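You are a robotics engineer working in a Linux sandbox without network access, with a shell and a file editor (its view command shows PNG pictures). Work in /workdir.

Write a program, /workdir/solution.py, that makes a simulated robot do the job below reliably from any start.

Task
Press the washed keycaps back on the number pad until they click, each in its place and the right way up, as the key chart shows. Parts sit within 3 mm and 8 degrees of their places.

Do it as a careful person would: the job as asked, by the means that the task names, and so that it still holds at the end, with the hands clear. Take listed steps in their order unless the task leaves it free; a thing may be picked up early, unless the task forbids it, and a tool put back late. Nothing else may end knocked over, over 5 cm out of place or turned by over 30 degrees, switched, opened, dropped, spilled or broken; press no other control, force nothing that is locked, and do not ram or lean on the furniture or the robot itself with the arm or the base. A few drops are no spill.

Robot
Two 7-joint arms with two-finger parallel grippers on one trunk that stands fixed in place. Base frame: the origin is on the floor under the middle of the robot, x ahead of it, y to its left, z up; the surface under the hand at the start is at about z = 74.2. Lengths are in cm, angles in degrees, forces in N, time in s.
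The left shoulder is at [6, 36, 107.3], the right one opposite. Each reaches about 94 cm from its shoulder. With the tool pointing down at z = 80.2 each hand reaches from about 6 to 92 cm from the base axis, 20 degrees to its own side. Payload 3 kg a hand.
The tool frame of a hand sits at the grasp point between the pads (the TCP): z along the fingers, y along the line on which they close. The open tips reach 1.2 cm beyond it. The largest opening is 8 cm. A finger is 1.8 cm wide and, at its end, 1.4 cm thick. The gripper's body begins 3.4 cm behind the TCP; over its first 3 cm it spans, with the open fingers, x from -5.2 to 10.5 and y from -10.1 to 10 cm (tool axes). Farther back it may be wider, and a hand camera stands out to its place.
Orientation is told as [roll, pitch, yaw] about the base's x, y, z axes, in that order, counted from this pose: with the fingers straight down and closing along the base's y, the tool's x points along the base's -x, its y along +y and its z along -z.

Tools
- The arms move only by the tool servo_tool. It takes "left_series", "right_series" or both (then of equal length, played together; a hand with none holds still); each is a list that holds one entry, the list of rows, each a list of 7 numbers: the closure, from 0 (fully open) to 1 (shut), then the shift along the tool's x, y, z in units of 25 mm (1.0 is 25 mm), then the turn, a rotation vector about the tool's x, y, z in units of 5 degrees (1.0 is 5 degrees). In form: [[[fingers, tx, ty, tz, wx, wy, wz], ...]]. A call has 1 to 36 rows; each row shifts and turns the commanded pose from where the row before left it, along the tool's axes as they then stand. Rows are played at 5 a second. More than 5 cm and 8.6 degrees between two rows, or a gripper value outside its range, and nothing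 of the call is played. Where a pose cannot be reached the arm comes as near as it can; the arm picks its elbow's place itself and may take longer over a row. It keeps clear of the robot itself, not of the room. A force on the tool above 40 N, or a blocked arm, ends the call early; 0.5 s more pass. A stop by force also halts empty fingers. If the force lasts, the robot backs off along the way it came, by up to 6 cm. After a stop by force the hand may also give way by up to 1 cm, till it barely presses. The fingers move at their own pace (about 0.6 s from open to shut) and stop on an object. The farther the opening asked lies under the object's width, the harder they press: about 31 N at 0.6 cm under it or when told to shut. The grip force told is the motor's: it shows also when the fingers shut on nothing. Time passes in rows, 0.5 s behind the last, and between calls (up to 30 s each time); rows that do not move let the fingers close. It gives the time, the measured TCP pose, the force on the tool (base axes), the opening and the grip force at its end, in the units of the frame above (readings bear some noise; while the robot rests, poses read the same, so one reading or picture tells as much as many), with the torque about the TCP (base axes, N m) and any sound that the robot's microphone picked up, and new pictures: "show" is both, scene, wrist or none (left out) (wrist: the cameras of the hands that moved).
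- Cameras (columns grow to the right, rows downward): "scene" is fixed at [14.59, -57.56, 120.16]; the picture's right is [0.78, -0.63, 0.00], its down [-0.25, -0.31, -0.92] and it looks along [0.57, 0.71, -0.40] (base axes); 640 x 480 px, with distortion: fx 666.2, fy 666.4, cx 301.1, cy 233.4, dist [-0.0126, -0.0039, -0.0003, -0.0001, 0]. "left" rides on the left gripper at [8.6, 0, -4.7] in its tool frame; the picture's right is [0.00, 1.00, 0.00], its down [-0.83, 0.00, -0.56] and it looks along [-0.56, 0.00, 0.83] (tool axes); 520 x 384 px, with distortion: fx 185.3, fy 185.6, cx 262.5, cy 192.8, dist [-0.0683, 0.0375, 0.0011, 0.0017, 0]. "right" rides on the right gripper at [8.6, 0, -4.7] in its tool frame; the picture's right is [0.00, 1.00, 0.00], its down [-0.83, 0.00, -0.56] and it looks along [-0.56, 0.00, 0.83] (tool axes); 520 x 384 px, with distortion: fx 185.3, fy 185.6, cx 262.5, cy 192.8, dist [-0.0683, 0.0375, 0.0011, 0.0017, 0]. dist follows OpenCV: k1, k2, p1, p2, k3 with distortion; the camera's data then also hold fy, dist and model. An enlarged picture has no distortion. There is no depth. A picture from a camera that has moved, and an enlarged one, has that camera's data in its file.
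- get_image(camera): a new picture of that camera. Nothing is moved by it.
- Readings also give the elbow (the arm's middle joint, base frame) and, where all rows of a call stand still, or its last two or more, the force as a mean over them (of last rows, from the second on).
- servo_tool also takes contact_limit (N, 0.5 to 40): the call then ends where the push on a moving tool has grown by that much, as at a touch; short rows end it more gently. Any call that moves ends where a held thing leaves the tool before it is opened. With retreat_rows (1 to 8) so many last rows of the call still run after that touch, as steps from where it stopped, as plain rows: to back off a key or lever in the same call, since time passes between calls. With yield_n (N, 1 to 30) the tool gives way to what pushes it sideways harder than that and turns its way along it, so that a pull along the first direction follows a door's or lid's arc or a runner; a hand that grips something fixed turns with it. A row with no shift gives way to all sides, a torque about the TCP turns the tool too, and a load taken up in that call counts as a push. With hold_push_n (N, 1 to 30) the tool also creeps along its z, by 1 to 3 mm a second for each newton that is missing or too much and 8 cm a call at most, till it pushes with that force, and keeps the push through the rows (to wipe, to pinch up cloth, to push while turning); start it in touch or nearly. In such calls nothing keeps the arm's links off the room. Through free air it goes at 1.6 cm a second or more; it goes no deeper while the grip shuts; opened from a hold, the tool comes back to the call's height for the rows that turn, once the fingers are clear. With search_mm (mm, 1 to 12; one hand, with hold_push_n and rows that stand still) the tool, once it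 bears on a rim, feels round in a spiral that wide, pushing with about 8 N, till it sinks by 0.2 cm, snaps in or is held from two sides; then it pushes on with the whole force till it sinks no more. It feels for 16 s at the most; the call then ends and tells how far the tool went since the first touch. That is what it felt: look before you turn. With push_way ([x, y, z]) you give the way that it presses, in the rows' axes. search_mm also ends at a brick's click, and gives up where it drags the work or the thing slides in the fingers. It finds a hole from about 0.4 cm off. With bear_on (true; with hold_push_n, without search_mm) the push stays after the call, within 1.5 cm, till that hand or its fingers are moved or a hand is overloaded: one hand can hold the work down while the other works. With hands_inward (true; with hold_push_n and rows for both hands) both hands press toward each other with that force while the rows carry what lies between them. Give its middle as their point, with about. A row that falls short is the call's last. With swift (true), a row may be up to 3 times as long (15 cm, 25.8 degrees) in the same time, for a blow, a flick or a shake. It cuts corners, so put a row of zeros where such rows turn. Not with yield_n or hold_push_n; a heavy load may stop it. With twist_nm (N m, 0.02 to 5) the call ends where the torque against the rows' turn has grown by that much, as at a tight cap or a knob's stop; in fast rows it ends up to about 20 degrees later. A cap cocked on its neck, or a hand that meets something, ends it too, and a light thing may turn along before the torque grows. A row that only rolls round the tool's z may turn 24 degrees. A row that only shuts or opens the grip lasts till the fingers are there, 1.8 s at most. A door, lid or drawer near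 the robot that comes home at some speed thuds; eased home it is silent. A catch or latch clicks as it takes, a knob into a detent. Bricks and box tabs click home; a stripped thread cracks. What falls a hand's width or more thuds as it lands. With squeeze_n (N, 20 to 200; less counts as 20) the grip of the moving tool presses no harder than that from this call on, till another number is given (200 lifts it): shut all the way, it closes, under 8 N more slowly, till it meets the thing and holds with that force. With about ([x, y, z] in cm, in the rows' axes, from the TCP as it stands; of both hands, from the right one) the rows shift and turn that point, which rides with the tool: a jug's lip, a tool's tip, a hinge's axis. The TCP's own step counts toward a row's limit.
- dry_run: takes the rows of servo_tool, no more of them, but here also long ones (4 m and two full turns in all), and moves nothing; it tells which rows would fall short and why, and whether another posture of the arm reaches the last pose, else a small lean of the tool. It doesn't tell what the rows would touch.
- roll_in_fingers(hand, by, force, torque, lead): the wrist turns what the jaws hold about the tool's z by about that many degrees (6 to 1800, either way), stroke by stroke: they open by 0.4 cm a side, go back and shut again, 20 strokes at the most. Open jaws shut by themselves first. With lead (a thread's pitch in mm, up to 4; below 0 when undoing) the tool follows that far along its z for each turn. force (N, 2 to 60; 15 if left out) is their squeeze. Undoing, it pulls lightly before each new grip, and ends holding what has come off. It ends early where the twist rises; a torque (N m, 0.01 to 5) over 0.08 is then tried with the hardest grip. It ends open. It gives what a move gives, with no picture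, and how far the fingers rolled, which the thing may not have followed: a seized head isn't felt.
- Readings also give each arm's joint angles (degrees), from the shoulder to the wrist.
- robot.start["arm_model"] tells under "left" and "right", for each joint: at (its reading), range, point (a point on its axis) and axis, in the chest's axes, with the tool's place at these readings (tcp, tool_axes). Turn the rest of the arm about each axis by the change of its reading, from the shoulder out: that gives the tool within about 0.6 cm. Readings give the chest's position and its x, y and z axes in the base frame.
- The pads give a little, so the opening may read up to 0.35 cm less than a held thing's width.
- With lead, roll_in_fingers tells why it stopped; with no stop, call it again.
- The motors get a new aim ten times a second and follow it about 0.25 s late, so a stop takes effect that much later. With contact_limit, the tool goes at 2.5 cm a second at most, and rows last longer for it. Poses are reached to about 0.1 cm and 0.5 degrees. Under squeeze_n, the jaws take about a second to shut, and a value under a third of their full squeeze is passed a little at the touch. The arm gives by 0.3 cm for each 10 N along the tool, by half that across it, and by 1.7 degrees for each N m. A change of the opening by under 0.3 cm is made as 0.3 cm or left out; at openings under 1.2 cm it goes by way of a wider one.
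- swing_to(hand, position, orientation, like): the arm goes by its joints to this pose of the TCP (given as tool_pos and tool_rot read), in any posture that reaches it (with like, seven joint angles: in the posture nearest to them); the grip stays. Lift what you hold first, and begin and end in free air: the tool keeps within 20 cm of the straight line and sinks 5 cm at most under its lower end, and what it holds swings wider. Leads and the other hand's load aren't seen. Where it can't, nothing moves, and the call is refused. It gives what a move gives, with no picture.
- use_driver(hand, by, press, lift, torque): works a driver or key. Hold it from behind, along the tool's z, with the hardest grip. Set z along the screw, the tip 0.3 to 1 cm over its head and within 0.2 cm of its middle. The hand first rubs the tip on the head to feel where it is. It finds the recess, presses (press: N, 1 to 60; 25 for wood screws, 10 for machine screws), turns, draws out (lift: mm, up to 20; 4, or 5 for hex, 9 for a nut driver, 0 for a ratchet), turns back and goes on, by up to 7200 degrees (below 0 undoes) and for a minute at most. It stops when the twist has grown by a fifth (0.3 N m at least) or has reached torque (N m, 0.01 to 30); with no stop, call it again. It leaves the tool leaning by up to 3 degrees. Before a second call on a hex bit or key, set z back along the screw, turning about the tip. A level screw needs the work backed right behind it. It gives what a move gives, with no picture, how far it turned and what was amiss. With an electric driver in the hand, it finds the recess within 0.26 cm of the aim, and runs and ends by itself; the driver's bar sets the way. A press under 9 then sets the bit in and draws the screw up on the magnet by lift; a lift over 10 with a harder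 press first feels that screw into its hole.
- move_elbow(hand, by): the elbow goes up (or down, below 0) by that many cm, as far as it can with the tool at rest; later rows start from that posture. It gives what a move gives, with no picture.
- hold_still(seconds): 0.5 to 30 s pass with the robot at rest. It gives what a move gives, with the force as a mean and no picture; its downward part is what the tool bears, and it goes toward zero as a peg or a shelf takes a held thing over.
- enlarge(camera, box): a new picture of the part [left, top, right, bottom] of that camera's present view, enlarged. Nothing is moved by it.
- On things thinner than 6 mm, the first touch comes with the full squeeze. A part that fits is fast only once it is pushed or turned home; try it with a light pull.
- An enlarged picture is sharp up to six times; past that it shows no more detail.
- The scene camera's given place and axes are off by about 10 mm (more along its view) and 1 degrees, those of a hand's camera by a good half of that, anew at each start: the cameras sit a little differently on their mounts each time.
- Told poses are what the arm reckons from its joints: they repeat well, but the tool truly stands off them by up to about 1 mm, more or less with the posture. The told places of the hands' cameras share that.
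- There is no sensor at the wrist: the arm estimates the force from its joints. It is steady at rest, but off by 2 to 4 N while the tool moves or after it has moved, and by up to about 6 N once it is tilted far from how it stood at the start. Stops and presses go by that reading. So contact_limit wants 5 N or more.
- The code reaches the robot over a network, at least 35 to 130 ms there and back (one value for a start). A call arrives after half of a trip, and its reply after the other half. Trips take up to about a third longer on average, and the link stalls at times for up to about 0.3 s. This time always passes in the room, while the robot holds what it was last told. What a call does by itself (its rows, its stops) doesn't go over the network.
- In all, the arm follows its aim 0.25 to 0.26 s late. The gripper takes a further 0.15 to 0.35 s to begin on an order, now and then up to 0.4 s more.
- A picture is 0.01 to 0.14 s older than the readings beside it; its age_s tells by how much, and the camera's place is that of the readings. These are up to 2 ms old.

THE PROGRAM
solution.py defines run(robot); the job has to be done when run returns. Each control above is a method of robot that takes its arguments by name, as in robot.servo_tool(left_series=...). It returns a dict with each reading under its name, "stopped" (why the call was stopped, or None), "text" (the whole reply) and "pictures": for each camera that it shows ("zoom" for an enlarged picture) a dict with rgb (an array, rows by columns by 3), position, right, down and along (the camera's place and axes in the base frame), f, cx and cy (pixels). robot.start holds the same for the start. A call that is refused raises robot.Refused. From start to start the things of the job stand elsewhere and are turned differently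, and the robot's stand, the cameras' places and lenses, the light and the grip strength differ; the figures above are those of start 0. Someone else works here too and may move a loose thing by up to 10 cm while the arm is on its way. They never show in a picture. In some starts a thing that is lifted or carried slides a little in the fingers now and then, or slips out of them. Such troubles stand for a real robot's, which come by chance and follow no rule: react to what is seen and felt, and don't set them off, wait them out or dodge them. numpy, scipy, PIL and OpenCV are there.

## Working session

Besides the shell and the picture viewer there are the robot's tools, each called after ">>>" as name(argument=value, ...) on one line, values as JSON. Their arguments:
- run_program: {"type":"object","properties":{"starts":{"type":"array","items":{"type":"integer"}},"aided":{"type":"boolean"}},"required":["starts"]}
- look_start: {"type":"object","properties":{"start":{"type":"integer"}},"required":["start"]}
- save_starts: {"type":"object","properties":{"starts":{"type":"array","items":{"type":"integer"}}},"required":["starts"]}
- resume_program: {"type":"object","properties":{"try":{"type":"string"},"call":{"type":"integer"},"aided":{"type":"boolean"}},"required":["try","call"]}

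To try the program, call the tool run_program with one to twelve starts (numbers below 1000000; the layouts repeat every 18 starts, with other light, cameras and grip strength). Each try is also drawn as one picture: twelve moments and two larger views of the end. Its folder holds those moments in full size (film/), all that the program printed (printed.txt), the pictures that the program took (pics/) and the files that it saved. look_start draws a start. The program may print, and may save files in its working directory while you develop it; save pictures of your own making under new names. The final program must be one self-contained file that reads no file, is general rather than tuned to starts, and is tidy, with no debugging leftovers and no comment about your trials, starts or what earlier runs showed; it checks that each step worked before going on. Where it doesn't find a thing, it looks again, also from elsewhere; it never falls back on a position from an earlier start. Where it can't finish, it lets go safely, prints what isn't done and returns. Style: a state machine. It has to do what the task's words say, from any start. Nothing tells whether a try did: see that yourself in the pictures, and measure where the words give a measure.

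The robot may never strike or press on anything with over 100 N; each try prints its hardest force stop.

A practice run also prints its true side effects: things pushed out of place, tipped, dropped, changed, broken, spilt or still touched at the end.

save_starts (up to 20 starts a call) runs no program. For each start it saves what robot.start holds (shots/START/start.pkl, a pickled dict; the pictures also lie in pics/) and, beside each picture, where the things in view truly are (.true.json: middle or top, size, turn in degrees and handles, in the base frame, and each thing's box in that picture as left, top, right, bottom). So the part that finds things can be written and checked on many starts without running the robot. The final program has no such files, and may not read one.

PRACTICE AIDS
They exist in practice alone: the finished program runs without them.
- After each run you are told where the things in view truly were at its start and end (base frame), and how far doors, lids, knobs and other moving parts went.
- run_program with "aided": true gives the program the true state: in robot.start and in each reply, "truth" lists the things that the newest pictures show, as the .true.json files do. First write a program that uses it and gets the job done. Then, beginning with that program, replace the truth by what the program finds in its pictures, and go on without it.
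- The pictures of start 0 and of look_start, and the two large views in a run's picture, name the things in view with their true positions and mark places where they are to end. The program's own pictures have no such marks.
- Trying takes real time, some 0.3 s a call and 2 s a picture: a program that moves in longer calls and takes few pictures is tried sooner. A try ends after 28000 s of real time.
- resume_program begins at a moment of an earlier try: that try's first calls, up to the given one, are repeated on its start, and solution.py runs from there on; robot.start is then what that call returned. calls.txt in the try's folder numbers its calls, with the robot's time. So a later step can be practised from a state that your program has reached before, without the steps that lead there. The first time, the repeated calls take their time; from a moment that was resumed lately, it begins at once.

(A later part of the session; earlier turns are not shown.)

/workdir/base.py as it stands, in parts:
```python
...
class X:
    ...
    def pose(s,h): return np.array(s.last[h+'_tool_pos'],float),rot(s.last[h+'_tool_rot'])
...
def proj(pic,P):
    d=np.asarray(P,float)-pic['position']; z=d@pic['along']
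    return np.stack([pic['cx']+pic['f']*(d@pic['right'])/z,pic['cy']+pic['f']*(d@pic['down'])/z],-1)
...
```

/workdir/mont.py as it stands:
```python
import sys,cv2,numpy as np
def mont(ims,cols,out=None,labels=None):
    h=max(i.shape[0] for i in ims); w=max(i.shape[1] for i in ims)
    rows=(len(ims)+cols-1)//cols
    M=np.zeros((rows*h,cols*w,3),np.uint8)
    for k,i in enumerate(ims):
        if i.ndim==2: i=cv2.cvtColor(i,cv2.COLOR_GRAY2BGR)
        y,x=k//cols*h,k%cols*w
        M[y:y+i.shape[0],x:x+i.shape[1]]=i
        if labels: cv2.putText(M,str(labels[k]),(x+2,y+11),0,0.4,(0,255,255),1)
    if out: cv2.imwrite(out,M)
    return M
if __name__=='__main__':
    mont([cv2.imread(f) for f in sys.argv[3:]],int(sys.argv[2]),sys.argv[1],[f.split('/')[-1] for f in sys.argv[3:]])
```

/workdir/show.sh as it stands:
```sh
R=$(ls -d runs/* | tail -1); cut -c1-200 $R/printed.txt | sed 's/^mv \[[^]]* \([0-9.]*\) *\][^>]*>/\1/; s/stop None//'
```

>>> run_program(starts=[0], aided=true)

```text
start 0: the program crashed; ended at 301 s after 253 calls; force stops 0; side effects: none; picture: runs/009_start0/film.png
truly, at the start (base frame, cm): slash keycap middle [75.7, 13.2, 74.8], turned 42.0 degrees; star keycap middle [74.8, 22.4, 74.8], turned 14.0 degrees; minus keycap middle [66.6, 12.4, 74.8], turned -158.0 degrees; seven keycap middle [73.3, -10.2, 74.8], turned -113.0 degrees; eight keycap middle [90.6, 26.2, 74.8], turned 119.0 degrees; nine keycap middle [62.8, -15.3, 74.8], turned 60.0 degrees; plus keycap middle [65.6, 20.5, 74.8], turned -34.0 degrees; four keycap middle [68.5, 43.6, 74.8], turned 116.0 degrees; five keycap middle [57.2, 20.7, 74.8], turned -82.0 degrees; six keycap middle [68.6, -25.0, 74.8], turned 173.0 degrees; one keycap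 middle [55.9, -0.9, 74.8], turned 83.0 degrees; two keycap middle [65.9, 28.7, 74.8], turned 137.0 degrees; three keycap middle [54.2, -20.3, 74.8], turned 1.0 degrees; enter keycap middle [60.3, -10.3, 74.8], turned -79.0 degrees; zero keycap middle [53.2, -14.0, 74.8], turned 166.0 degrees; point keycap middle [59.2, -5.2, 74.8], turned 82.0 degrees
truly, at the end (base frame, cm): slash keycap middle [75.7, 13.2, 74.8], turned 42.0 degrees; star keycap middle [74.8, 22.4, 74.8], turned 14.0 degrees; minus keycap middle [66.6, 12.4, 74.8], turned -158.0 degrees; seven keycap middle [73.3, -10.2, 74.8], turned -113.0 degrees; eight keycap middle [90.6, 26.2, 74.8], turned 119.0 degrees; nine keycap middle [62.8, -15.3, 74.8], turned 60.0 degrees; plus keycap middle [65.6, 20.5, 74.8], turned -34.0 degrees; four keycap middle [68.5, 43.6, 74.8], turned 116.0 degrees; five keycap middle [57.2, 20.7, 74.8], turned -82.0 degrees; six keycap middle [68.6, -25.0, 74.8], turned 173.0 degrees; one keycap middle [55.9, -0.9, 74.8], turned 83.0 degrees; two keycap middle [65.9, 28.7, 74.8], turned 137.0 degrees; three keycap middle [54.2, -20.3, 74.8], turned 1.0 degrees; enter keycap middle [60.3, -10.3, 74.8], turned -79.0 degrees; zero keycap middle [53.2, -14.0, 74.8], turned 166.0 degrees; point keycap middle [59.2, -5.2, 74.8], turned 82.0 degrees
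Traceback (most recent call last):
  File "solution.py", line 119, in run
    b=boxfor(cp,cube(c,s,s,.6),4 if h=='left' else 14); x.zoom(h,b,f'cap_{key}_{k}')
                                                        ~~~~~~^^^^^^^^^^^^^^^^^^^^^^
  File "solution.py", line 74, in zoom
    r=s.r.enlarge(camera=cam,box=[int(b) for b in box]); s.upd(r)
Refused: -19 is not a number from 0 to 384
```

```bash
cd /workdir; sh show.sh; cd $(ls -d runs/* | tail -1); python3 - <<'E'
import sys,glob,cv2; sys.path.insert(0,'/workdir')
from mont import mont
f=sorted(glob.glob('cap_*.png')); mont([cv2.resize(cv2.imread(i),(156,116),interpolation=cv2.INTER_AREA) for i in f],12,'/workdir/v/m.png',[i[4:-4] for i in f])
f=['chartR0.png','chartR1.png','push0.png','push1.png']; mont([cv2.imread(i) for i in f],2,'/workdir/v/m2.png',f)
E
```

```text
Traceback (most recent call last):
  File "solution.py", line 119, in run
    b=boxfor(cp,cube(c,s,s,.6),4 if h=='left' else 14); x.zoom(h,b,f'cap_{key}_{k}')
                                                        ~~~~~~^^^^^^^^^^^^^^^^^^^^^^
  File "solution.py", line 74, in zoom
    r=s.r.enlarge(camera=cam,box=[int(b) for b in box]); s.upd(r)
Refused: -19 is not a number from 0 to 384[ WARN:0@0.452] global loadsave.cpp:275 findDecoder imread_('push0.png'): can't open/read file: check file path/integrity
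[ WARN:0@0.452] global loadsave.cpp:275 findDecoder imread_('push1.png'): can't open/read file: check file path/integrity
Traceback (most recent call last):
  File "<stdin>", line 4, in <module>
  File "/workdir/mont.py", line 3, in mont
    h=max(i.shape[0] for i in ims); w=max(i.shape[1] for i in ims)
  File "/workdir/mont.py", line 3, in <genexpr>
    h=max(i.shape[0] for i in ims); w=max(i.shape[1] for i in ims)
          ^^^^^^^
AttributeError: 'NoneType' object has no attribute 'shape'
```

View /workdir/v/m.png

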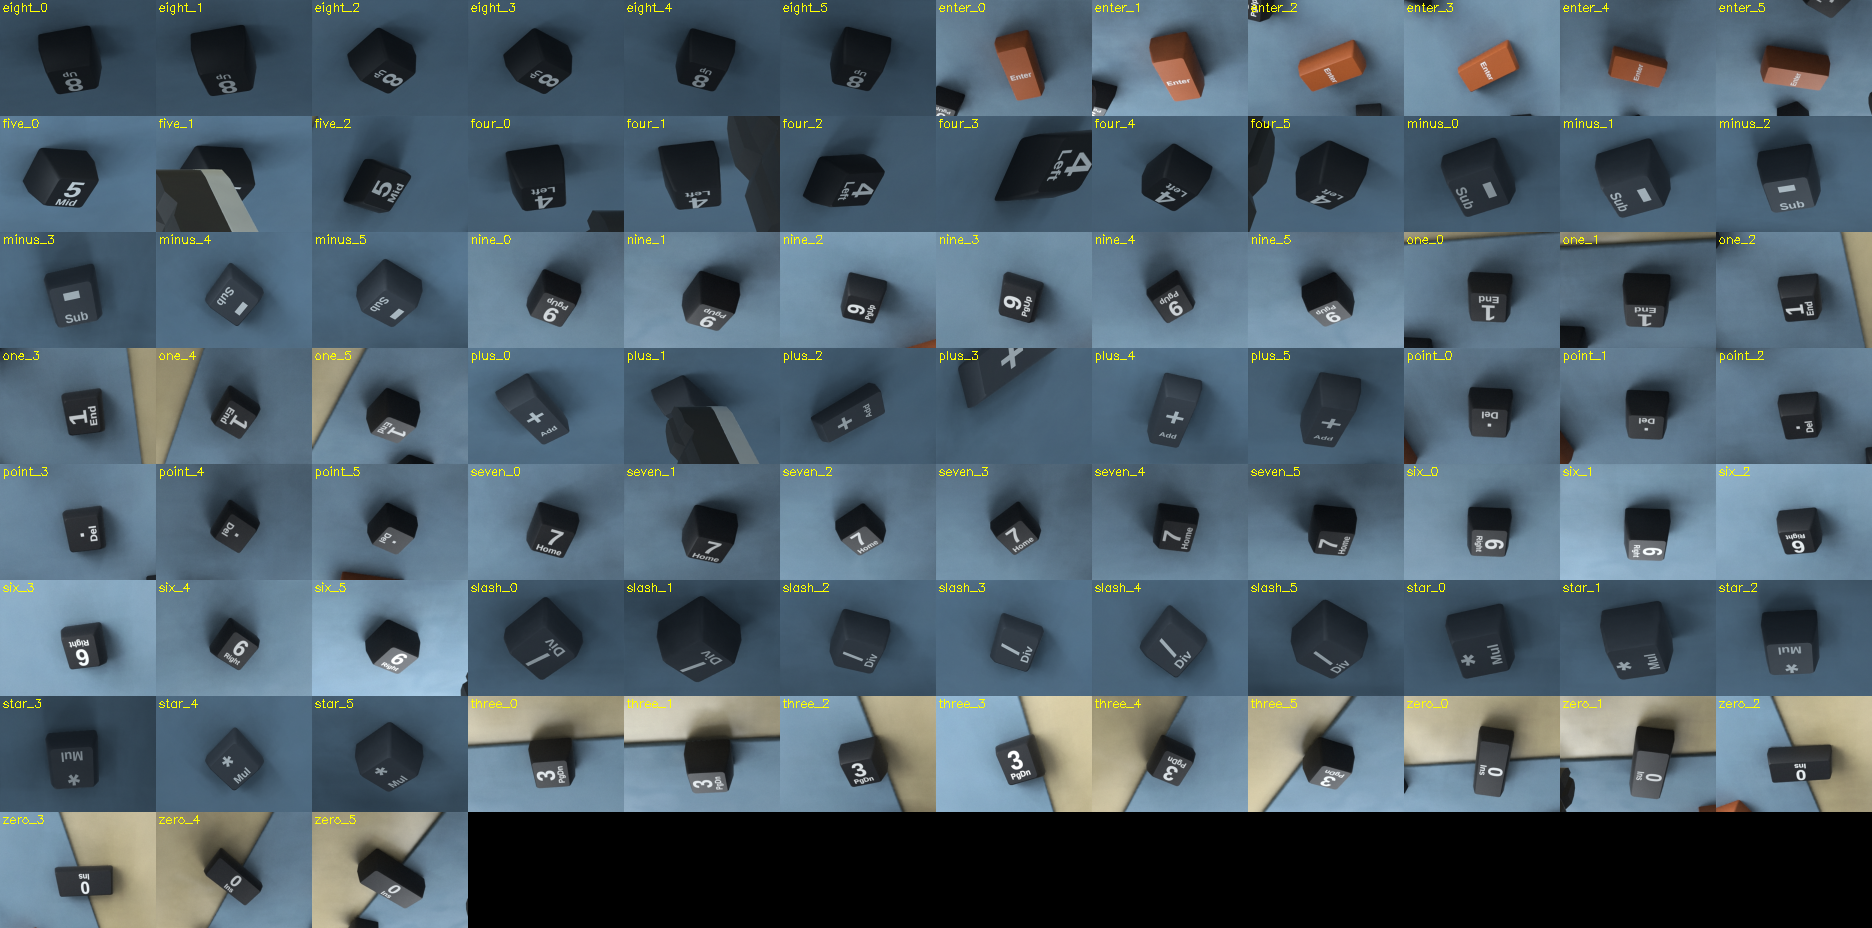

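View /workdir/v/m2.png

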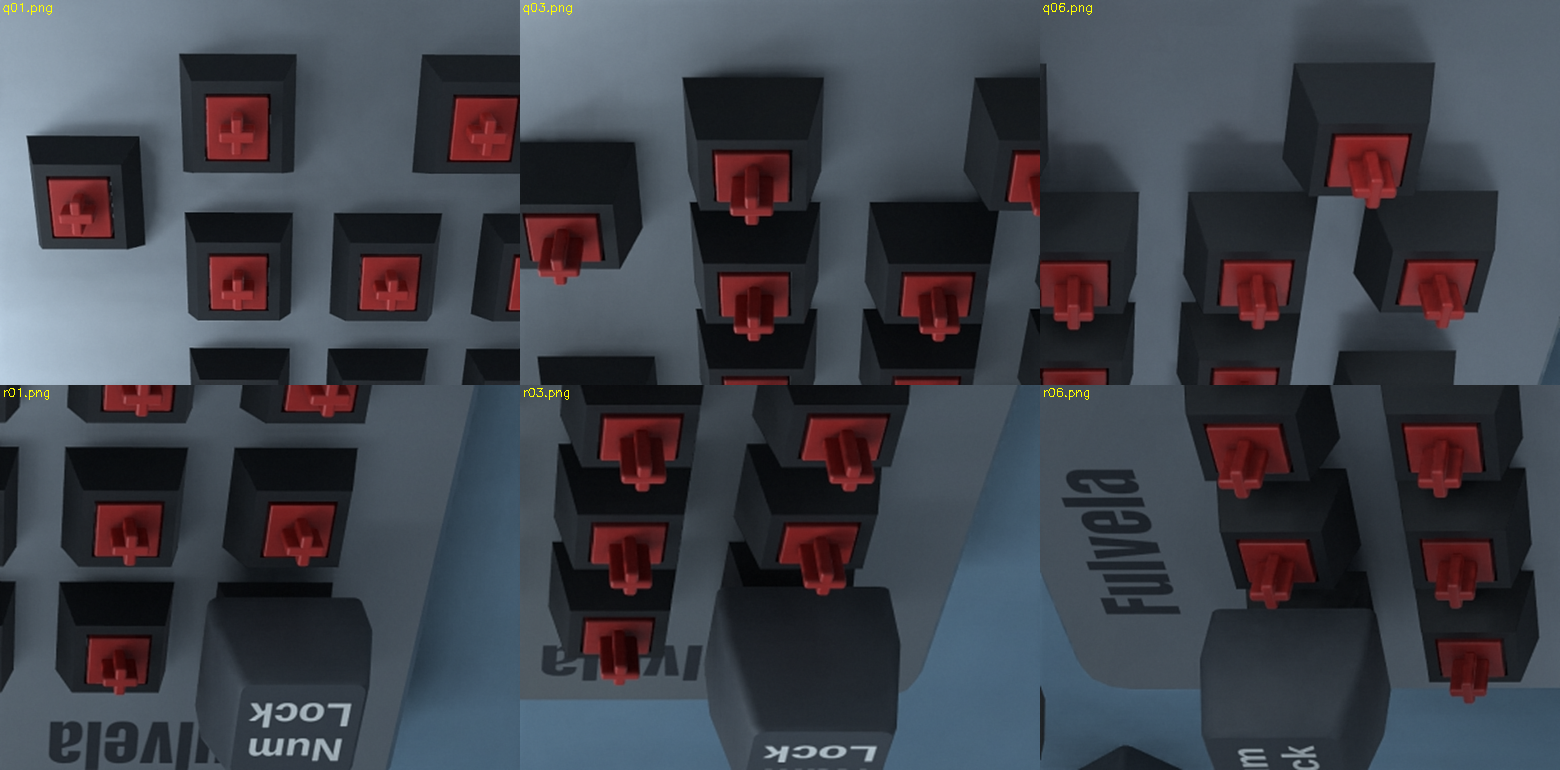

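```bash
cd /workdir/runs/009_start0; python3 - <<'E'
import pickle
for k in ('minus','eight','plus','four'):
    for i in range(6):
        r=pickle.load(open(f'cap_{k}_{i}.pkl','rb'))['read']
        print(k,i,r['left_tool_pos'],r['left_tool_rot'],r['left_joint angles'],r['stopped'],[l for l in r['text'].split('\n') if 'allow' in l or not l.split(':')[0] in r])
E
```

```text
minus 0 [69.69, 12.4, 80.01] [-0.1, 0.1, 0.1] [18.0, 43.8, 2.6, 95.4, -2.6, 40.9, 21.9] None ["left joints allow a turn about the tool's z of: [260.0, -120.0]"]
minus 1 [66.68, 12.41, 79.83] [-0.1, 0.1, 0.1] [18.6, 40.0, 2.7, 103.1, -2.7, 37.1, 23.0] None ["left joints allow a turn about the tool's z of: [260.0, -130.0]"]
minus 2 [66.67, 12.43, 79.96] [-0.1, 0.2, -80.0] [4.6, 41.6, 17.7, 102.4, -18.9, 39.1, -47.0] None ["left joints allow a turn about the tool's z of: [180.0, -210.0]"]
minus 3 [67.67, 6.48, 80.03] [0.1, -0.1, -80.0] [10.0, 46.2, 17.8, 93.8, -18.9, 42.8, -43.3] None ["left joints allow a turn about the tool's z of: [180.0, -200.0]"]
minus 4 [69.69, 17.61, 80.0] [0.0, 0.3, 60.0] [24.6, 41.9, -9.3, 99.8, 10.2, 39.2, 69.8] None ["left joints allow a turn about the tool's z of: [320.0, -70.0]"]
minus 5 [66.65, 12.35, 79.81] [0.0, 0.1, 60.0] [29.8, 40.4, -9.0, 103.0, 9.7, 37.4, 75.2] None ["left joints allow a turn about the tool's z of: [320.0, -70.0]"]
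eight 0 [85.44, 23.36, 80.01] [0.0, -0.1, 12.4] [9.5, 80.5, -1.4, 27.0, 1.4, 72.4, 21.2] None ["left joints allow a turn about the tool's z of: [10.0, -10.0]"]
eight 1 [85.43, 23.34, 79.23] [-0.1, -0.2, 12.4] [9.4, 81.9, -1.2, 25.6, 1.2, 72.3, 21.3] None ["left joints allow a turn about the tool's z of: [230.0, -100.0]"]
eight 2 [85.44, 23.35, 81.65] [0.0, -0.2, -27.5] [7.6, 75.1, 4.1, 34.5, -4.2, 70.3, -17.4] None ["left joints allow a turn about the tool's z of: [190.0, -140.0]"]
eight 3 [85.44, 23.35, 81.64] [0.0, -0.1, -27.4] [7.6, 75.2, 4.1, 34.5, -4.2, 70.3, -17.4] None ["left joints allow a turn about the tool's z of: [190.0, -140.0]"]
eight 4 [85.46, 23.37, 81.7] [-0.1, -0.3, 52.5] [10.8, 74.9, -4.9, 35.0, 4.8, 70.0, 60.4] None ["left joints allow a turn about the tool's z of: [270.0, -60.0]"]
eight 5 [85.43, 23.39, 79.68] [-0.1, -0.3, 52.5] [10.6, 78.4, -4.8, 31.5, 4.8, 70.0, 60.5] None ["left joints allow a turn about the tool's z of: [270.0, -60.0]"]
plus 0 [65.22, 13.0, 81.61] [-0.1, -0.2, 12.6] [18.8, 35.7, 2.5, 107.8, -2.5, 36.4, 35.5] None ["left joints allow a turn about the tool's z of: [280.0, -120.0]"]
plus 1 [62.24, 12.33, 79.07] [-0.1, -0.2, 12.6] [20.3, 35.6, 2.4, 113.1, -2.9, 31.2, 37.3] None ["left joints allow a turn about the tool's z of: [280.0, -120.0]"]
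plus 2 [62.27, 12.37, 81.7] [0.4, -0.2, -67.3] [4.6, 33.9, 18.2, 113.4, -18.0, 34.8, -32.6] None ["left joints allow a turn about the tool's z of: [200.0, -200.0]"]
plus 3 [64.54, 6.77, 81.63] [0.2, -0.1, -67.3] [9.8, 40.0, 18.1, 102.4, -18.2, 40.2, -29.4] None ["left joints allow a turn about the tool's z of: [200.0, -190.0]"]
plus 4 [64.05, 18.14, 81.65] [-0.3, 0.0, 72.6] [26.7, 32.4, -9.5, 114.3, 9.2, 33.7, 83.6] None ["left joints allow a turn about the tool's z of: [330.0, -60.0]"]
plus 5 [62.24, 12.38, 79.69] [-0.3, 0.0, 72.5] [31.5, 35.2, -8.5, 113.1, 9.2, 32.1, 89.2] None ["left joints allow a turn about the tool's z of: [340.0, -60.0]"]
four 0 [62.91, 36.2, 81.6] [-0.2, -0.1, 12.8] [1.9, 27.5, -2.0, 122.8, 2.3, 29.6, 10.9] None ["left joints allow a turn about the tool's z of: [260.0, -140.0]"]
four 1 [60.05, 35.51, 79.11] [-0.3, -0.1, 12.8] [2.4, 27.7, -1.7, 128.2, 2.5, 24.0, 11.4] None ["left joints allow a turn about the tool's z of: [260.0, -150.0]"]
four 2 [60.05, 35.53, 81.6] [-0.1, -0.1, -67.4] [-16.5, 25.2, 15.7, 128.4, -14.1, 28.0, -57.1] None ["left joints allow a turn about the tool's z of: [180.0, -230.0]"]
four 3 [62.36, 30.0, 81.63] [-0.1, -0.1, -67.4] [-10.9, 28.3, 16.1, 122.9, -14.8, 30.6, -51.2] None ["left joints allow a turn about the tool's z of: [190.0, -220.0]"]
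four 4 [61.82, 41.27, 81.65] [-0.2, -0.1, 72.8] [7.5, 27.0, -12.1, 124.5, 11.2, 29.2, 59.7] None ["left joints allow a turn about the tool's z of: [310.0, -90.0]"]
four 5 [60.06, 35.5, 79.63] [-0.2, -0.1, 72.8] [12.5, 27.5, -10.8, 128.2, 11.6, 25.0, 65.1] None ["left joints allow a turn about the tool's z of: [320.0, -90.0]"]
```

```bash
cd /workdir; python3 - <<'E'
import pickle,numpy as np
T=pickle.load(open('truth.pkl','rb'))
for i,th in T.items():
    o=[]
    for k,t in th.items():
        c=np.array(t['centre'][:2]); d=[np.linalg.norm(c-[6,s]) for s in(36,-36)]
        if min(d)>77.5: o.append(f"{k}{c.tolist()} {'LR'[int(np.argmin(d))]}{min(d):.1f} psi={(t['yaw']+90)%360-180:.0f}")
    print(i,'; '.join(o))
E
cd runs/009_start0; python3 ../../mont.py ../../v/m2.png 2 chartR0.png chartR1.png; cp ../../shots/4/pics/000_right.png ../../v/a.png; cd ../..; python3 mont.py v/m.png 4 shots/{4,10,14,11,13,3,5,6}/pics/000_left.png shots/{4,10,14,11,13,3,5,6}/pics/000_right.png
```

```text
0 eight[90.6, 26.2] L85.2 psi=29
1 
2 nine[83.0, -22.2] R78.2 psi=-67; one[79.7, -8.2] R78.8 psi=174
3 slash[83.3, 2.0] L84.4 psi=19; seven[75.2, -1.0] R77.5 psi=-34
4 four[83.7, 41.2] L77.9 psi=-102; six[82.3, -22.4] R77.5 psi=51; one[88.6, -4.5] R88.4 psi=59; enter[77.7, 1.5] L79.6 psi=-43; zero[86.0, 3.7] L86.3 psi=-114; point[89.8, -10.3] R87.7 psi=98
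5 star[86.0, 20.9] L81.4 psi=118; eight[83.8, 31.6] L77.9 psi=-92; one[84.4, -6.8] R83.7 psi=-30
6 slash[83.6, 11.4] L81.4 psi=130; four[85.6, 44.8] L80.1 psi=-79
7 one[82.5, 0.2] L84.5 psi=-40; three[77.0, 0.2] L79.5 psi=44
8 slash[79.6, 7.3] L79.0 psi=-34; eight[91.1, 27.3] L85.5 psi=103; nine[85.6, -25.1] R80.3 psi=-157; one[79.3, 0.8] L81.3 psi=105
9 eight[80.2, 4.1] L80.8 psi=159; nine[83.8, -32.6] R77.9 psi=46
10 nine[92.8, -26.2] R87.4 psi=115; enter[87.0, -12.6] R84.3 psi=-151
11 enter[86.5, -8.5] R85.1 psi=-179; point[81.9, -0.9] R83.6 psi=97
12 
13 nine[85.5, -26.6] R80.1 psi=-48; point[88.1, -14.4] R84.9 psi=-52
14 slash[88.2, 13.1] L85.3 psi=-49; eight[90.8, 31.5] L84.9 psi=-168; one[86.7, 8.0] L85.4 psi=-29; enter[86.2, -19.3] R81.9 psi=176; point[84.8, -5.9] R84.4 psi=132
15 four[89.4, 48.5] L84.3 psi=115; zero[77.1, 2.3] L78.7 psi=77; point[78.5, 7.5] L77.9 psi=141
16 eight[85.1, 27.0] L79.6 psi=179; one[82.5, 0.2] L84.5 psi=-104; point[79.8, -7.0] R79.3 psi=134
17 one[79.7, -6.4] R79.4 psi=37
```

View /workdir/v/m.png

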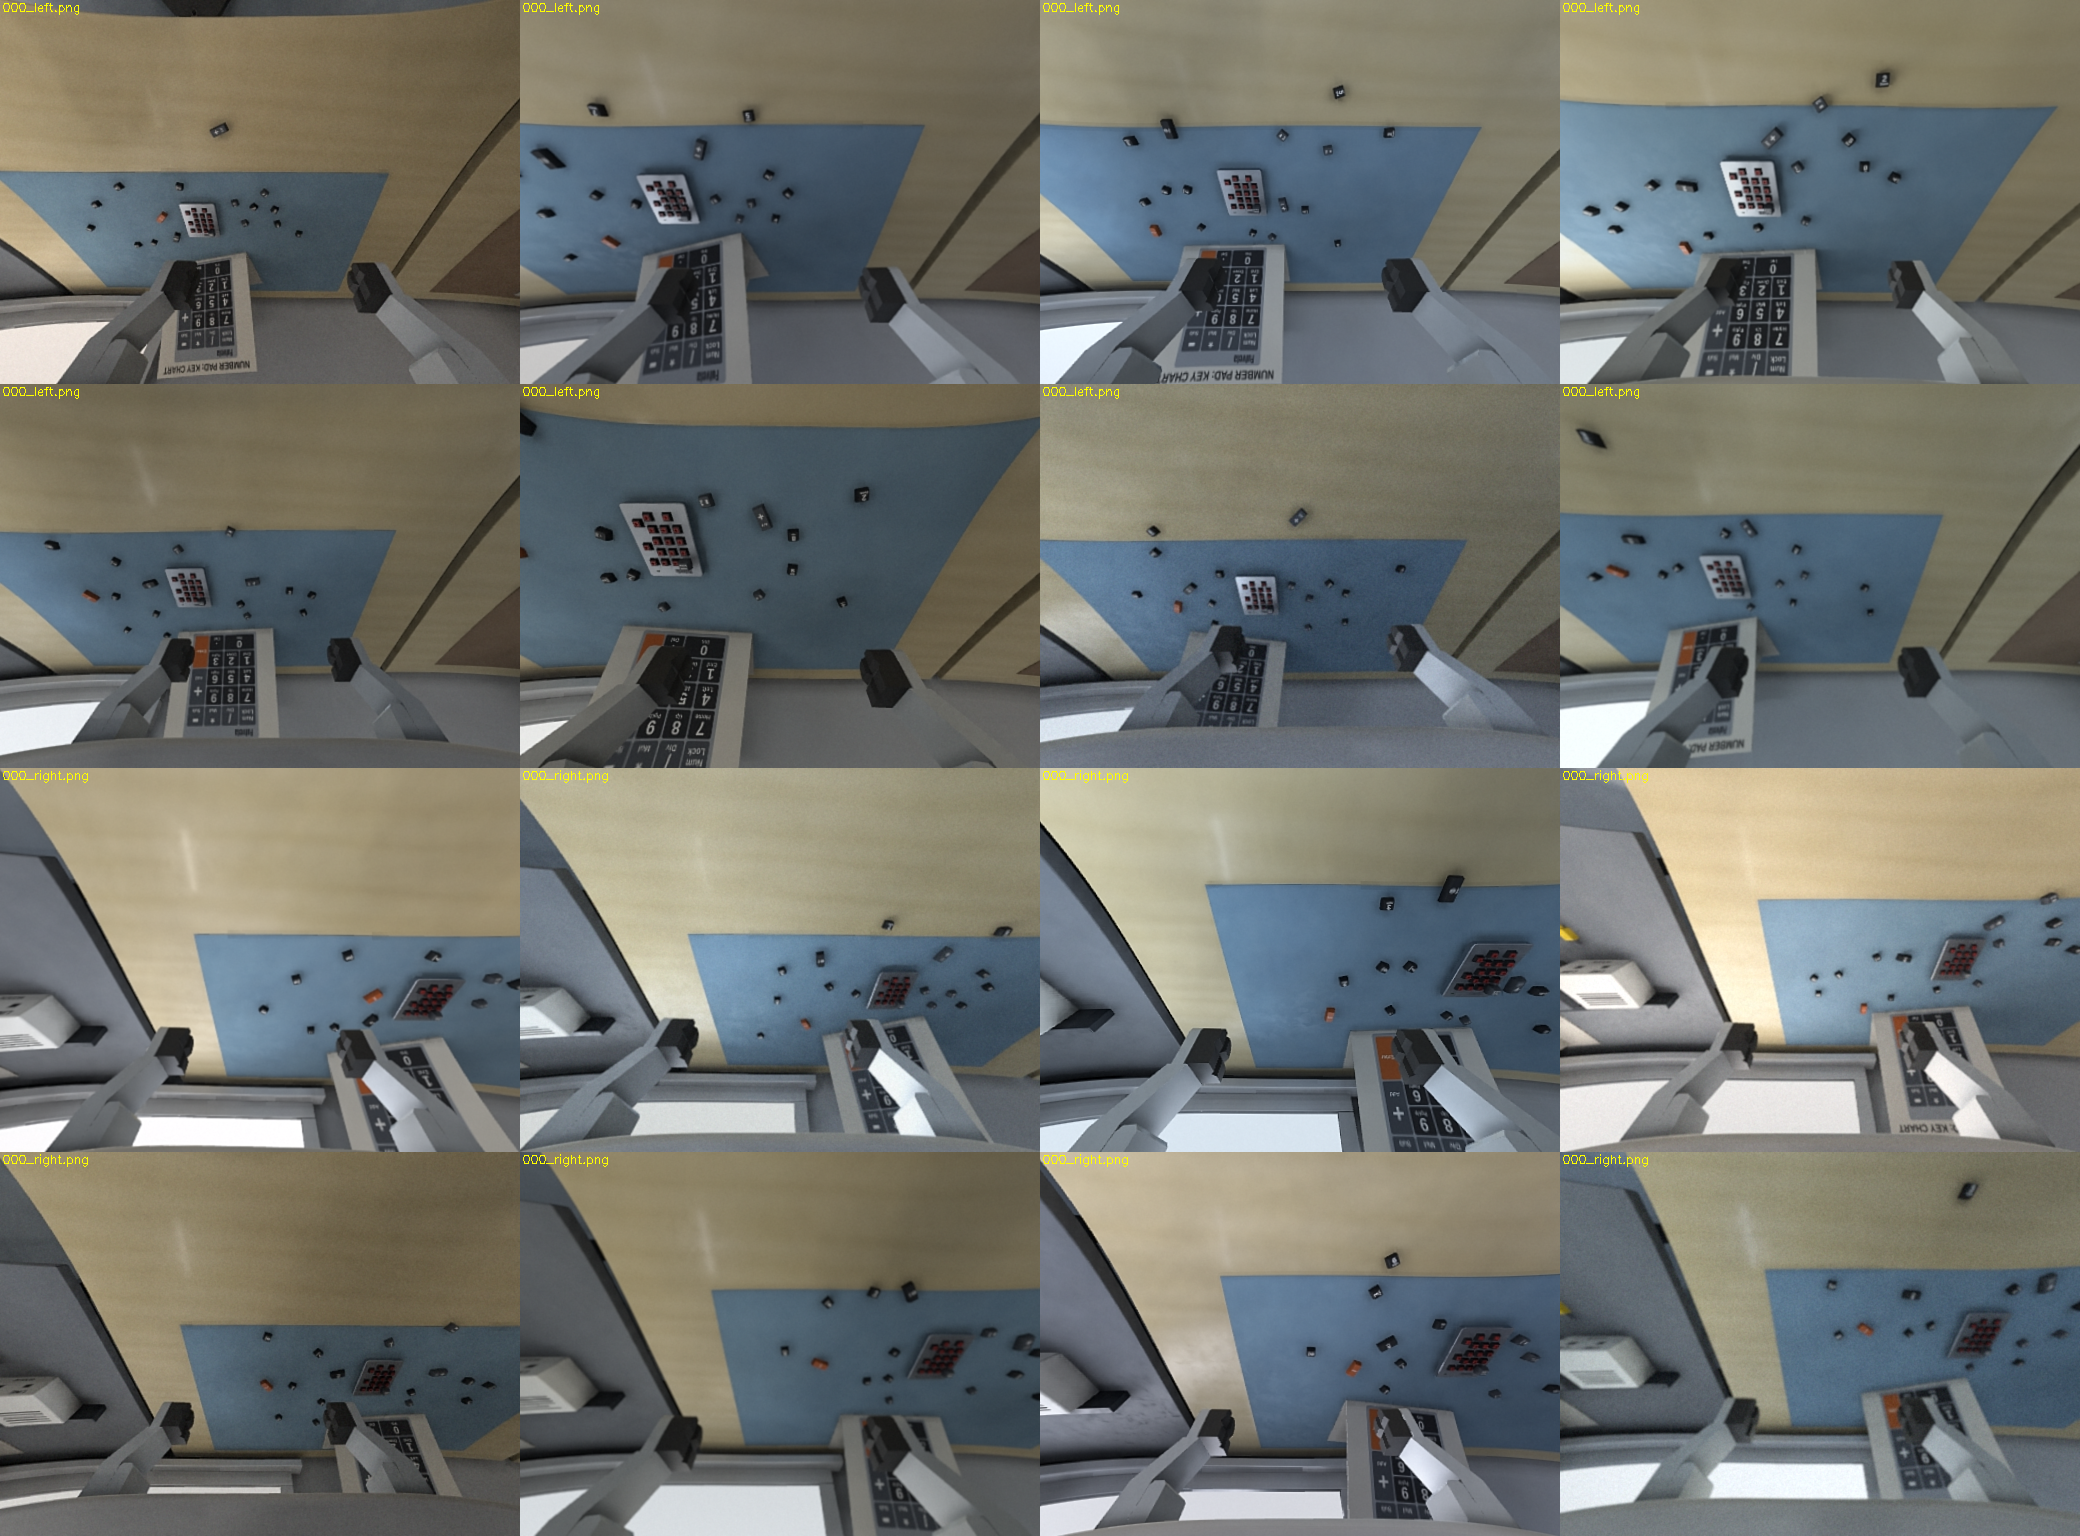

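```bash
mkdir -p /workdir/src; cd /workdir; cat > src/a_head.py <<'E'
"""Press the loose keycaps back onto the number pad.

Lengths are in cm, angles in degrees. The axes of the pad and of a cap: x toward
the top of the legend, y to its left, z up. The pad's origin is the middle of its
key grid, level with the red sliders; a cap's origin is the middle of its rim.
A hand pose is (x, y, z, roll, pitch, yaw), with the yaw unwrapped.
"""
import base64
import itertools
import zlib
from collections import namedtuple

import cv2
import numpy as np
from scipy import ndimage
from scipy.spatial.transform import Rotation

# The key chart: row and column of the middle of each key.
CHART = {
    "numlock": (0, 0), "slash": (0, 1), "star": (0, 2), "minus": (0, 3),
    "seven": (1, 0), "eight": (1, 1), "nine": (1, 2), "plus": (1.5, 3),
    "four": (2, 0), "five": (2, 1), "six": (2, 2),
    "one": (3, 0), "two": (3, 1), "three": (3, 2), "enter": (3.5, 3),
    "zero": (4, 0.5), "point": (4, 2),
}
FITTED = "numlock"
KEYS = [key for key in CHART if key != FITTED]
PITCH = 1.905
SLOT = {key: np.array([(2 - row) * PITCH, (1.5 - column) * PITCH, 0.0])
        for key, (row, column) in CHART.items()}

# Shapes of the parts.
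CAP_HEIGHT = 1.2
CAP_HALF = {key: np.array([0.9, 0.9]) for key in CHART}
CAP_HALF.update(plus=np.array([1.852, 0.9]), enter=np.array([1.852, 0.9]),
                zero=np.array([0.9, 1.852]))
CAP_RINGS = ((0.0, 0.0, 0.12), (0.6, 0.1, 0.12), (CAP_HEIGHT, 0.25, 0.12))  # height, inset, corner
SLIDER_HALF = 0.364
STEM_HALF, STEM_HEIGHT = 0.21, 0.38
PAD_BOX = ((-5.65, 6.85), (-4.75, 4.75), (-2.0, CAP_HEIGHT))
SLIDER_HEIGHT = 2.02  # over the mat
TABLE = 74.2  # about; measured anew at the pad
E
cat > src/b_geometry.py <<'E'


# ---------------------------------------------------------------- geometry

FINGERS_DOWN = np.diag([-1.0, 1.0, -1.0])


def frame(position=(0, 0, 0), rotation=np.eye(3)):
    matrix = np.eye(4)
    matrix[:3, :3], matrix[:3, 3] = rotation, position
    return matrix


def euler(roll, pitch, yaw):
    return Rotation.from_euler("xyz", [roll, pitch, yaw], degrees=True).as_matrix()


def level(position, yaw):
    return frame(position, euler(0, 0, yaw))


def nudge(change):
    """The frame for a shift and a rotation vector."""
    return frame(change[:3], Rotation.from_rotvec(change[3:], degrees=True).as_matrix())


def difference(first, second):
    """The nudge that takes the first frame to the second, in the axes of the first."""
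    step = inverse(first) @ second
    return np.r_[step[:3, 3], Rotation.from_matrix(step[:3, :3]).as_rotvec(degrees=True)]


def inverse(matrix):
    return frame(-matrix[:3, 3] @ matrix[:3, :3], matrix[:3, :3].T)


def apply(matrix, points):
    return np.asarray(points, float) @ matrix[:3, :3].T + matrix[:3, 3]


def tool_frame(pose):
    return frame(pose[:3], euler(*pose[3:]) @ FINGERS_DOWN)


def tool_pose(matrix, near_yaw):
    angles = Rotation.from_matrix(matrix[:3, :3] @ FINGERS_DOWN).as_euler("xyz", degrees=True)
    return np.r_[matrix[:3, 3], angles[:2], near_yaw + wrap(angles[2] - near_yaw)]


def wrap(angle):
    return (angle + 180.0) % 360.0 - 180.0


def heading(vector):
    return np.degrees(np.arctan2(vector[1], vector[0]))


def direction(angle):
    return np.array([np.cos(np.radians(angle)), np.sin(np.radians(angle)), 0.0])


def tilt_of(matrix):
    return np.degrees(np.arccos(np.clip(matrix[2, 2], -1, 1)))


def apart(first, second):
    """Distance seen from above."""
    return float(np.hypot(first[0] - second[0], first[1] - second[1]))


def corners(box):
    return np.array(list(itertools.product(*box)), float)


def cap_vertices(key):
    points = []
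    for height, inset, radius in CAP_RINGS:
        for quarter in range(4):
            middle = np.sign(direction(45 + 90 * quarter)[:2]) * (CAP_HALF[key] - inset - radius)
            for angle in (0, 30, 60, 90):
                points.append([*(middle + radius * direction(90 * quarter + angle)[:2]), height])
    return np.array(points)


CAP_SHAPE = {key: cap_vertices(key) for key in CHART}
E
cat > src/c_view.py <<'E'


# ---------------------------------------------------------------- pictures and fitting

def camera_frame(picture):
    axes = np.stack([picture["right"], picture["down"], picture["along"]], axis=1)
    return frame(picture["position"], Rotation.from_matrix(axes).as_matrix())


class View:
    """An undistorted picture; mount leads from the camera's told frame to its true one."""

    def __init__(self, picture, mount):
        self.rgb = picture["rgb"].astype(np.float32)
        self.told = camera_frame(picture)
        self.pose = self.told @ mount
        self.focal = float(picture["f"])
        self.centre = np.array([picture["cx"], picture["cy"]], float)
        self.size = np.array(self.rgb.shape[1::-1])
        smooth = cv2.GaussianBlur(self.rgb, (0, 0), 0.8)
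        self.red = smooth[..., 0] - smooth[..., 1:].max(axis=2)
        self.tone = 16.0 * np.sqrt(smooth + 4.0)
        self.hidden = np.zeros(self.rgb.shape[:2], np.uint8)

    def seen(self, thing):
        """A frame of the base, in the camera's axes."""
        return inverse(self.pose) @ thing

    def pixels(self, seen, points):
        local = apply(seen, points)
        return local[..., :2] / np.maximum(local[..., 2:], 0.1) * self.focal + self.centre

    def project(self, points):
        return self.pixels(inverse(self.pose), points)

    def scale(self, seen):
        """Pixels for each cm at a thing."""
        return self.focal / max(seen[2, 3], 1.0)

    def on_plane(self, pixels, height):
        rays = np.c_[(pixels - self.centre) / self.focal, np.ones(len(pixels))] @ self.pose[:3, :3].T
        origin = self.pose[:3, 3]
        return origin + rays * ((height - origin[2]) / rays[:, 2:])

    def hide(self, points, margin=3):
        """Rule out the pixels behind a convex body."""
        hull = cv2.convexHull(np.clip(self.project(points), -5000, 5000).astype(np.int32))
        cv2.fillConvexPoly(self.hidden, hull, 1)
        cv2.polylines(self.hidden, [hull], True, 1, 2 * margin)

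    def shows(self, pixels, margin=2):
        inside = ((pixels >= margin) & (pixels < self.size - 1 - margin)).all(axis=-1)
        index = np.clip(np.round(pixels), 0, self.size - 1).astype(int)
        return inside & (self.hidden[index[..., 1], index[..., 0]] == 0)


def sample(image, pixels):
    return cv2.remap(image, pixels.astype(np.float32), None, cv2.INTER_LINEAR,
                     borderMode=cv2.BORDER_REPLICATE)


class Edges:
    """Edges found along the normals of a model's outline; called, it gives the misfits."""

    NOISE = 0.8  # pixels
    SPACING = 0.5

    def __init__(self, view, seen, points, normals, image, reach, least, falling):
        self.view = view
        pixels = view.pixels(seen, points)
        shown = view.shows(pixels)
        points, pixels, normals = points[shown], pixels[shown], normals[shown]
        self.expected = len(points)
        self.points, self.normals, self.found = points, normals, pixels
        if not self.expected:
            return
        span = int(np.ceil(max(reach * view.scale(seen), 1.5) / self.SPACING)) + 3
        steps = np.arange(-span, span + 1) * self.SPACING
        line = pixels[:, None] + normals[:, None] * steps[:, None]
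        along = np.c_[-normals[:, 1], normals[:, 0]][:, None]
        profile = sum(sample(image, line + side * along) for side in (-1.5, 0, 1.5)) / 3
        slope = profile[:, :-4] - profile[:, 4:]
        slope = slope if falling else np.linalg.norm(slope, axis=2)
        peak = slope[:, 1:-1].argmax(axis=1) + 1
        before, best, after = (slope[np.arange(len(peak)), peak + k] for k in (-1, 0, 1))
        fine = 0.5 * (before - after) / np.minimum(before - 2 * best + after, -1e-6)
        good = (best > least) & (best >= before) & (best >= after)
        found = pixels + normals * (steps[peak + 2] + fine * self.SPACING)[:, None]
        self.points, self.normals, self.found = points[good], normals[good], found[good]

    def __call__(self, seen):
        return ((self.view.pixels(seen, self.points) - self.found) * self.normals).sum(axis=1) / self.NOISE

    def matched(self, seen, within=2.0):
        return int((np.abs(self(seen)) < within).sum())


def solve(misfits, start, spread, rounds=3):
    """Robust Gauss-Newton; each parameter has a prior of this spread around zero."""
    values, spread = np.array(start, float), np.asarray(spread, float)
    free = np.flatnonzero(spread > 0)
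    for _ in range(rounds):
        misfit = misfits(values)
        slopes = np.stack([(misfits(values + 1e-2 * np.eye(len(values))[k]) - misfit) / 1e-2
                           for k in free], axis=1)
        weighted = slopes / (1.0 + misfit ** 2)[:, None]
        normal = weighted.T @ slopes + np.diag(spread[free] ** -2.0)
        values[free] -= np.linalg.solve(normal, weighted.T @ misfit + values[free] / spread[free] ** 2)
    return values


def refine(guess, spread, views, features, reaches):
    """Fit a thing's frame; features(view, seen, reach) gives its misfit terms in a view."""
    change = np.zeros(6)
    for reach in reaches:
        terms = [(view.seen(guess), term) for view in views
                 for term in features(view, view.seen(guess @ nudge(change)), reach)]

        def misfits(values):
            step = nudge(values)
            return np.concatenate([term(seen @ step) for seen, term in terms])

        change = solve(misfits, change, spread)
    return guess @ nudge(change)


# ---------------------------------------------------------------- the pad

def slider_edges(view, seen, reach, keys=KEYS):
    """The outlines of the red sliders, where their stems don't stand before them."""
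    sides = np.array([direction(angle) for angle in (0, 90, 180, 270)]).repeat(6, axis=0)
    tangents = np.c_[-sides[:, 1], sides[:, 0], sides[:, 2]]
    outline = SLIDER_HALF * (sides + tangents * np.tile([-0.75, -0.5, -0.2, 0.2, 0.5, 0.75], 4)[:, None])
    slots = np.array([SLOT[key] for key in keys]).repeat(len(outline), axis=0)
    outline, sides, tangents = (np.tile(each, (len(keys), 1)) for each in (outline, sides, tangents))
    rays = inverse(seen)[:3, 3] - slots - outline
    passing = outline[:, None] + (rays / rays[:, 2:])[:, None] * np.linspace(0, STEM_HEIGHT, 6)[:, None]
    clear = np.linalg.norm(passing[..., :2], axis=2).min(axis=1) > STEM_HALF + 0.07
    points, sides, tangents = (slots + outline)[clear], sides[clear], tangents[clear]
    pixels = view.pixels(seen, points)
    along = view.pixels(seen, points + 0.01 * tangents) - pixels
    normals = np.c_[along[:, 1], -along[:, 0]] / np.linalg.norm(along, axis=1)[:, None]
    normals *= np.sign(((view.pixels(seen, points + 0.01 * sides) - pixels) * normals).sum(axis=1))[:, None]
    return Edges(view, seen, points, normals, view.red, reach, 6.0, falling=True)


def red_spots(view):
    """The middles of the red spots in a picture, in pixels."""
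    smooth = cv2.GaussianBlur(view.rgb, (0, 0), 1.0)
    red, green, blue = smooth.transpose(2, 0, 1)
    mask = (view.red > 12) & (red > 1.35 * np.maximum(green, blue)) & (green - blue < 0.2 * (red - blue))
    mask = cv2.morphologyEx((mask & (view.hidden == 0)).astype(np.uint8), cv2.MORPH_CLOSE, np.ones((3, 3)))
    _, _, stats, middles = cv2.connectedComponentsWithStats(mask)
    areas = stats[1:, cv2.CC_STAT_AREA]
    large = areas > 0.25 * np.median(areas[areas >= 6]) if (areas >= 6).any() else areas >= 6
    return middles[1:][large]


def match_grid(view, height, yaws):
    """Lay the key grid over the red spots: (sliders met, the pad's frame as this view has it)."""
    spots = red_spots(view)
    if len(spots) < 3:
        return 0, None
    grid = np.array([SLOT[key][:2] for key in KEYS])
    best = (np.inf,)
    for level_z in height + np.arange(-1.5, 1.6, 0.5):
        found = view.on_plane(spots, level_z + 0.1)[:, :2]
        anchors = found[np.argsort(np.linalg.norm(found - np.median(found, axis=0), axis=1))[:3]]
        for yaw in yaws:
            turned = grid @ euler(0, 0, yaw)[:2, :2].T
            shifts = (anchors[:, None] - turned).reshape(-1, 2)
            gaps = np.linalg.norm((shifts[:, None] + turned)[:, :, None] - found, axis=3)
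            cost = np.minimum(gaps.min(axis=2), 0.6).sum(axis=1)
            if cost.min() < best[0]:
                best = (cost.min(), gaps[cost.argmin()], level([*shifts[cost.argmin()], level_z], yaw))
    _, gaps, guess = best
    met = gaps.min(axis=1) < 0.6
    points = np.c_[grid[met], np.full(met.sum(), 0.1)]
    targets = spots[gaps.argmin(axis=1)[met]]
    seen = view.seen(guess)
    change = solve(lambda values: (view.pixels(seen @ nudge(values), points) - targets).ravel() / 3,
                   np.zeros(6), [1, 1, 1, 1, 1, 5], rounds=6)
    return int(met.sum()), guess @ nudge(change)


def fit_mount(views, sights):
    """From the pad as each view has it: the camera's mount, the pad's frame, the share of edges met."""
    def unpack(values):
        return nudge(values[:6]), first @ nudge(np.r_[values[6:9], 0, 0, values[9]])

    def seen_in(values):
        mount, pad = unpack(values)
        return [inverse(view.told @ mount) @ pad for view in views]

    first = level(sights[0][:3, 3], heading(sights[0][:, 0]))
    spread = [0.8, 0.8, 0.8, 1, 1, 1, 3, 3, 3, 5]
    grid = np.array([SLOT[key] for key in KEYS])
    targets = [view.project(apply(sight, grid)) for view, sight in zip(views, sights)]
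    values = np.zeros(10)
    for noise in (60, 10, 2):
        values = solve(lambda v: np.concatenate([(view.pixels(seen, grid) - target).ravel() / noise
                                                 for view, seen, target in zip(views, seen_in(v), targets)]),
                       values, spread, rounds=4)
    for reach in (0.15, 0.08, 0.06):
        terms = [slider_edges(view, seen, reach) for view, seen in zip(views, seen_in(values))]
        values = solve(lambda v: np.concatenate([term(seen) for term, seen in zip(terms, seen_in(v))]),
                       values, spread)
    met = sum(term.matched(seen) for term, seen in zip(terms, seen_in(values)))
    return *unpack(values), met / max(sum(term.expected for term in terms), 1)


# ---------------------------------------------------------------- the caps

def outline_edges(view, seen, reach, vertices):
    """The outline of a convex body."""
    pixels = view.pixels(seen, vertices)
    hull = cv2.convexHull(pixels.astype(np.float32), returnPoints=False)[:, 0]
    points, normals = [], []
    for first, second in zip(hull, np.roll(hull, -1)):
        along = pixels[second] - pixels[first]
        length = np.linalg.norm(along)
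        count = int(length / view.scale(seen) / 0.08)
        for share in (np.arange(count) + 0.5) / max(count, 1):
            points.append(vertices[first] + share * (vertices[second] - vertices[first]))
            normals.append([along[1] / length, -along[0] / length])
    return Edges(view, seen, np.reshape(points, (-1, 3)), np.reshape(normals, (-1, 2)),
                 view.tone, reach, 4.0, falling=False)
E
cat > dev.py <<'E'
import glob,pickle,os,sys
def load(*parts):
    for f in sorted(glob.glob('/workdir/src/*.py')):
        if not parts or os.path.basename(f)[0] in parts: exec(compile(open(f).read(),f,'exec'),globals())
from mont import mont
def pk(f): return pickle.load(open(f,'rb'))
E
cat > cal1.py <<'E'
import dev,time; dev.load('a','b','c'); from dev import *
np.set_printoptions(suppress=True,linewidth=200,precision=3)
out={}
for h,fs in (('left',sorted(glob.glob('runs/009_start0/pad_left*.pkl'))),('right',sorted(glob.glob('runs/009_start0/pad_right*.pkl'))),('left4',sorted(glob.glob('runs/004_start0/p??.pkl')))):
    t=time.time()
    V=[View(pk(f),np.eye(4)) for f in fs]
    S=[match_grid(v,76.2,np.arange(-30,31,3)) for v in V]; print([s[0] for s in S],time.time()-t)
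    m,pad,q=fit_mount(V,[s[1] for s in S]); print(h,difference(np.eye(4),m),pad[:3,3],heading(pad[:,0]),q,time.time()-t); out[h]=m,pad
    for f in fs:
        v=View(pk(f),m); p=refine(pad,[.1,.1,.1,.2,.2,.3],[v],lambda v,s,r:[slider_edges(v,s,r)],[.1,.06])
        print('   ',difference(pad,p))
pickle.dump(out,open('mounts0.pkl','wb'))
E
python3 cal1.py
```

```text
[16, 16, 16, 16, 16, 16, 15, 16, 16] 0.6475503444671631
left [ 0.054 -0.911  0.511  0.436  0.24  -0.012] [67.909  2.95  76.206] -0.04702787951265729 0.9828090709583028 0.7206323146820068
    [ 0.001  0.01  -0.003 -0.129  0.029 -0.008]
    [-0.001  0.013 -0.025 -0.114  0.081 -0.043]
    [-0.01  -0.001  0.008 -0.095 -0.026 -0.029]
    [ 0.02   0.018 -0.039 -0.219 -0.05  -0.007]
    [ 0.01  -0.007 -0.045 -0.204 -0.071 -0.004]
    [-0.007 -0.012  0.018 -0.076  0.008 -0.007]
    [-0.007  0.014  0.04  -0.132  0.004 -0.032]
    [ 0.006 -0.034 -0.019 -0.135  0.037 -0.027]
    [-0.003  0.026  0.001 -0.11   0.01  -0.035]
[16, 16, 16, 16, 16, 16, 15, 16, 16] 0.7161819934844971
right [ 0.072 -0.169  0.222  0.535 -0.327  0.619] [67.942  2.975 76.274] -0.23676973693135994 0.9934282584884995 0.7910499572753906
    [-0.009  0.005  0.013 -0.166  0.145 -0.045]
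    [ 0.    -0.012  0.006 -0.096  0.149 -0.012]
    [-0.006  0.001  0.023 -0.186  0.084 -0.063]
    [-0.     0.018 -0.026 -0.315 -0.161 -0.028]
    [ 0.005  0.009 -0.039 -0.346 -0.189 -0.033]
    [ 0.015  0.003 -0.003  0.087  0.072 -0.049]
    [-0.032  0.009  0.013  0.061  0.057 -0.052]
    [-0.009 -0.014  0.009 -0.112  0.099  0.049]
    [-0.028  0.026  0.011 -0.128  0.154 -0.089]
[16, 16, 16, 16, 16, 16, 16, 16, 16, 16, 15, 16, 16, 16] 0.9905569553375244
left4 [ 0.036 -0.919  0.492  0.461  0.333 -0.013] [67.894  2.961 76.204] -0.02025818246019437 0.9844413012729845 1.0973308086395264
    [-0.014  0.013  0.01  -0.027  0.026  0.007]
    [ 0.01   0.018  0.018 -0.037  0.088  0.01 ]
    [ 0.003  0.007 -0.014 -0.041  0.157  0.049]
    [ 0.002  0.008  0.006  0.002 -0.028  0.01 ]
    [ 0.007 -0.007 -0.03  -0.078  0.01  -0.01 ]
    [ 0.007 -0.032 -0.03  -0.246  0.005  0.021]
    [ 0.004 -0.051 -0.02  -0.231 -0.012  0.018]
    [-0.011 -0.013  0.008 -0.041 -0.005  0.002]
    [-0.03  -0.015 -0.    -0.036 -0.038  0.026]
    [-0.002  0.006  0.031 -0.025 -0.08  -0.014]
    [-0.035  0.027  0.014 -0.05  -0.033  0.006]
    [ 0.006  0.003  0.022  0.007 -0.087  0.005]
    [-0.007 -0.018  0.024 -0.073  0.012 -0.02 ]
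    [-0.002  0.009  0.019 -0.017  0.07   0.024]
```

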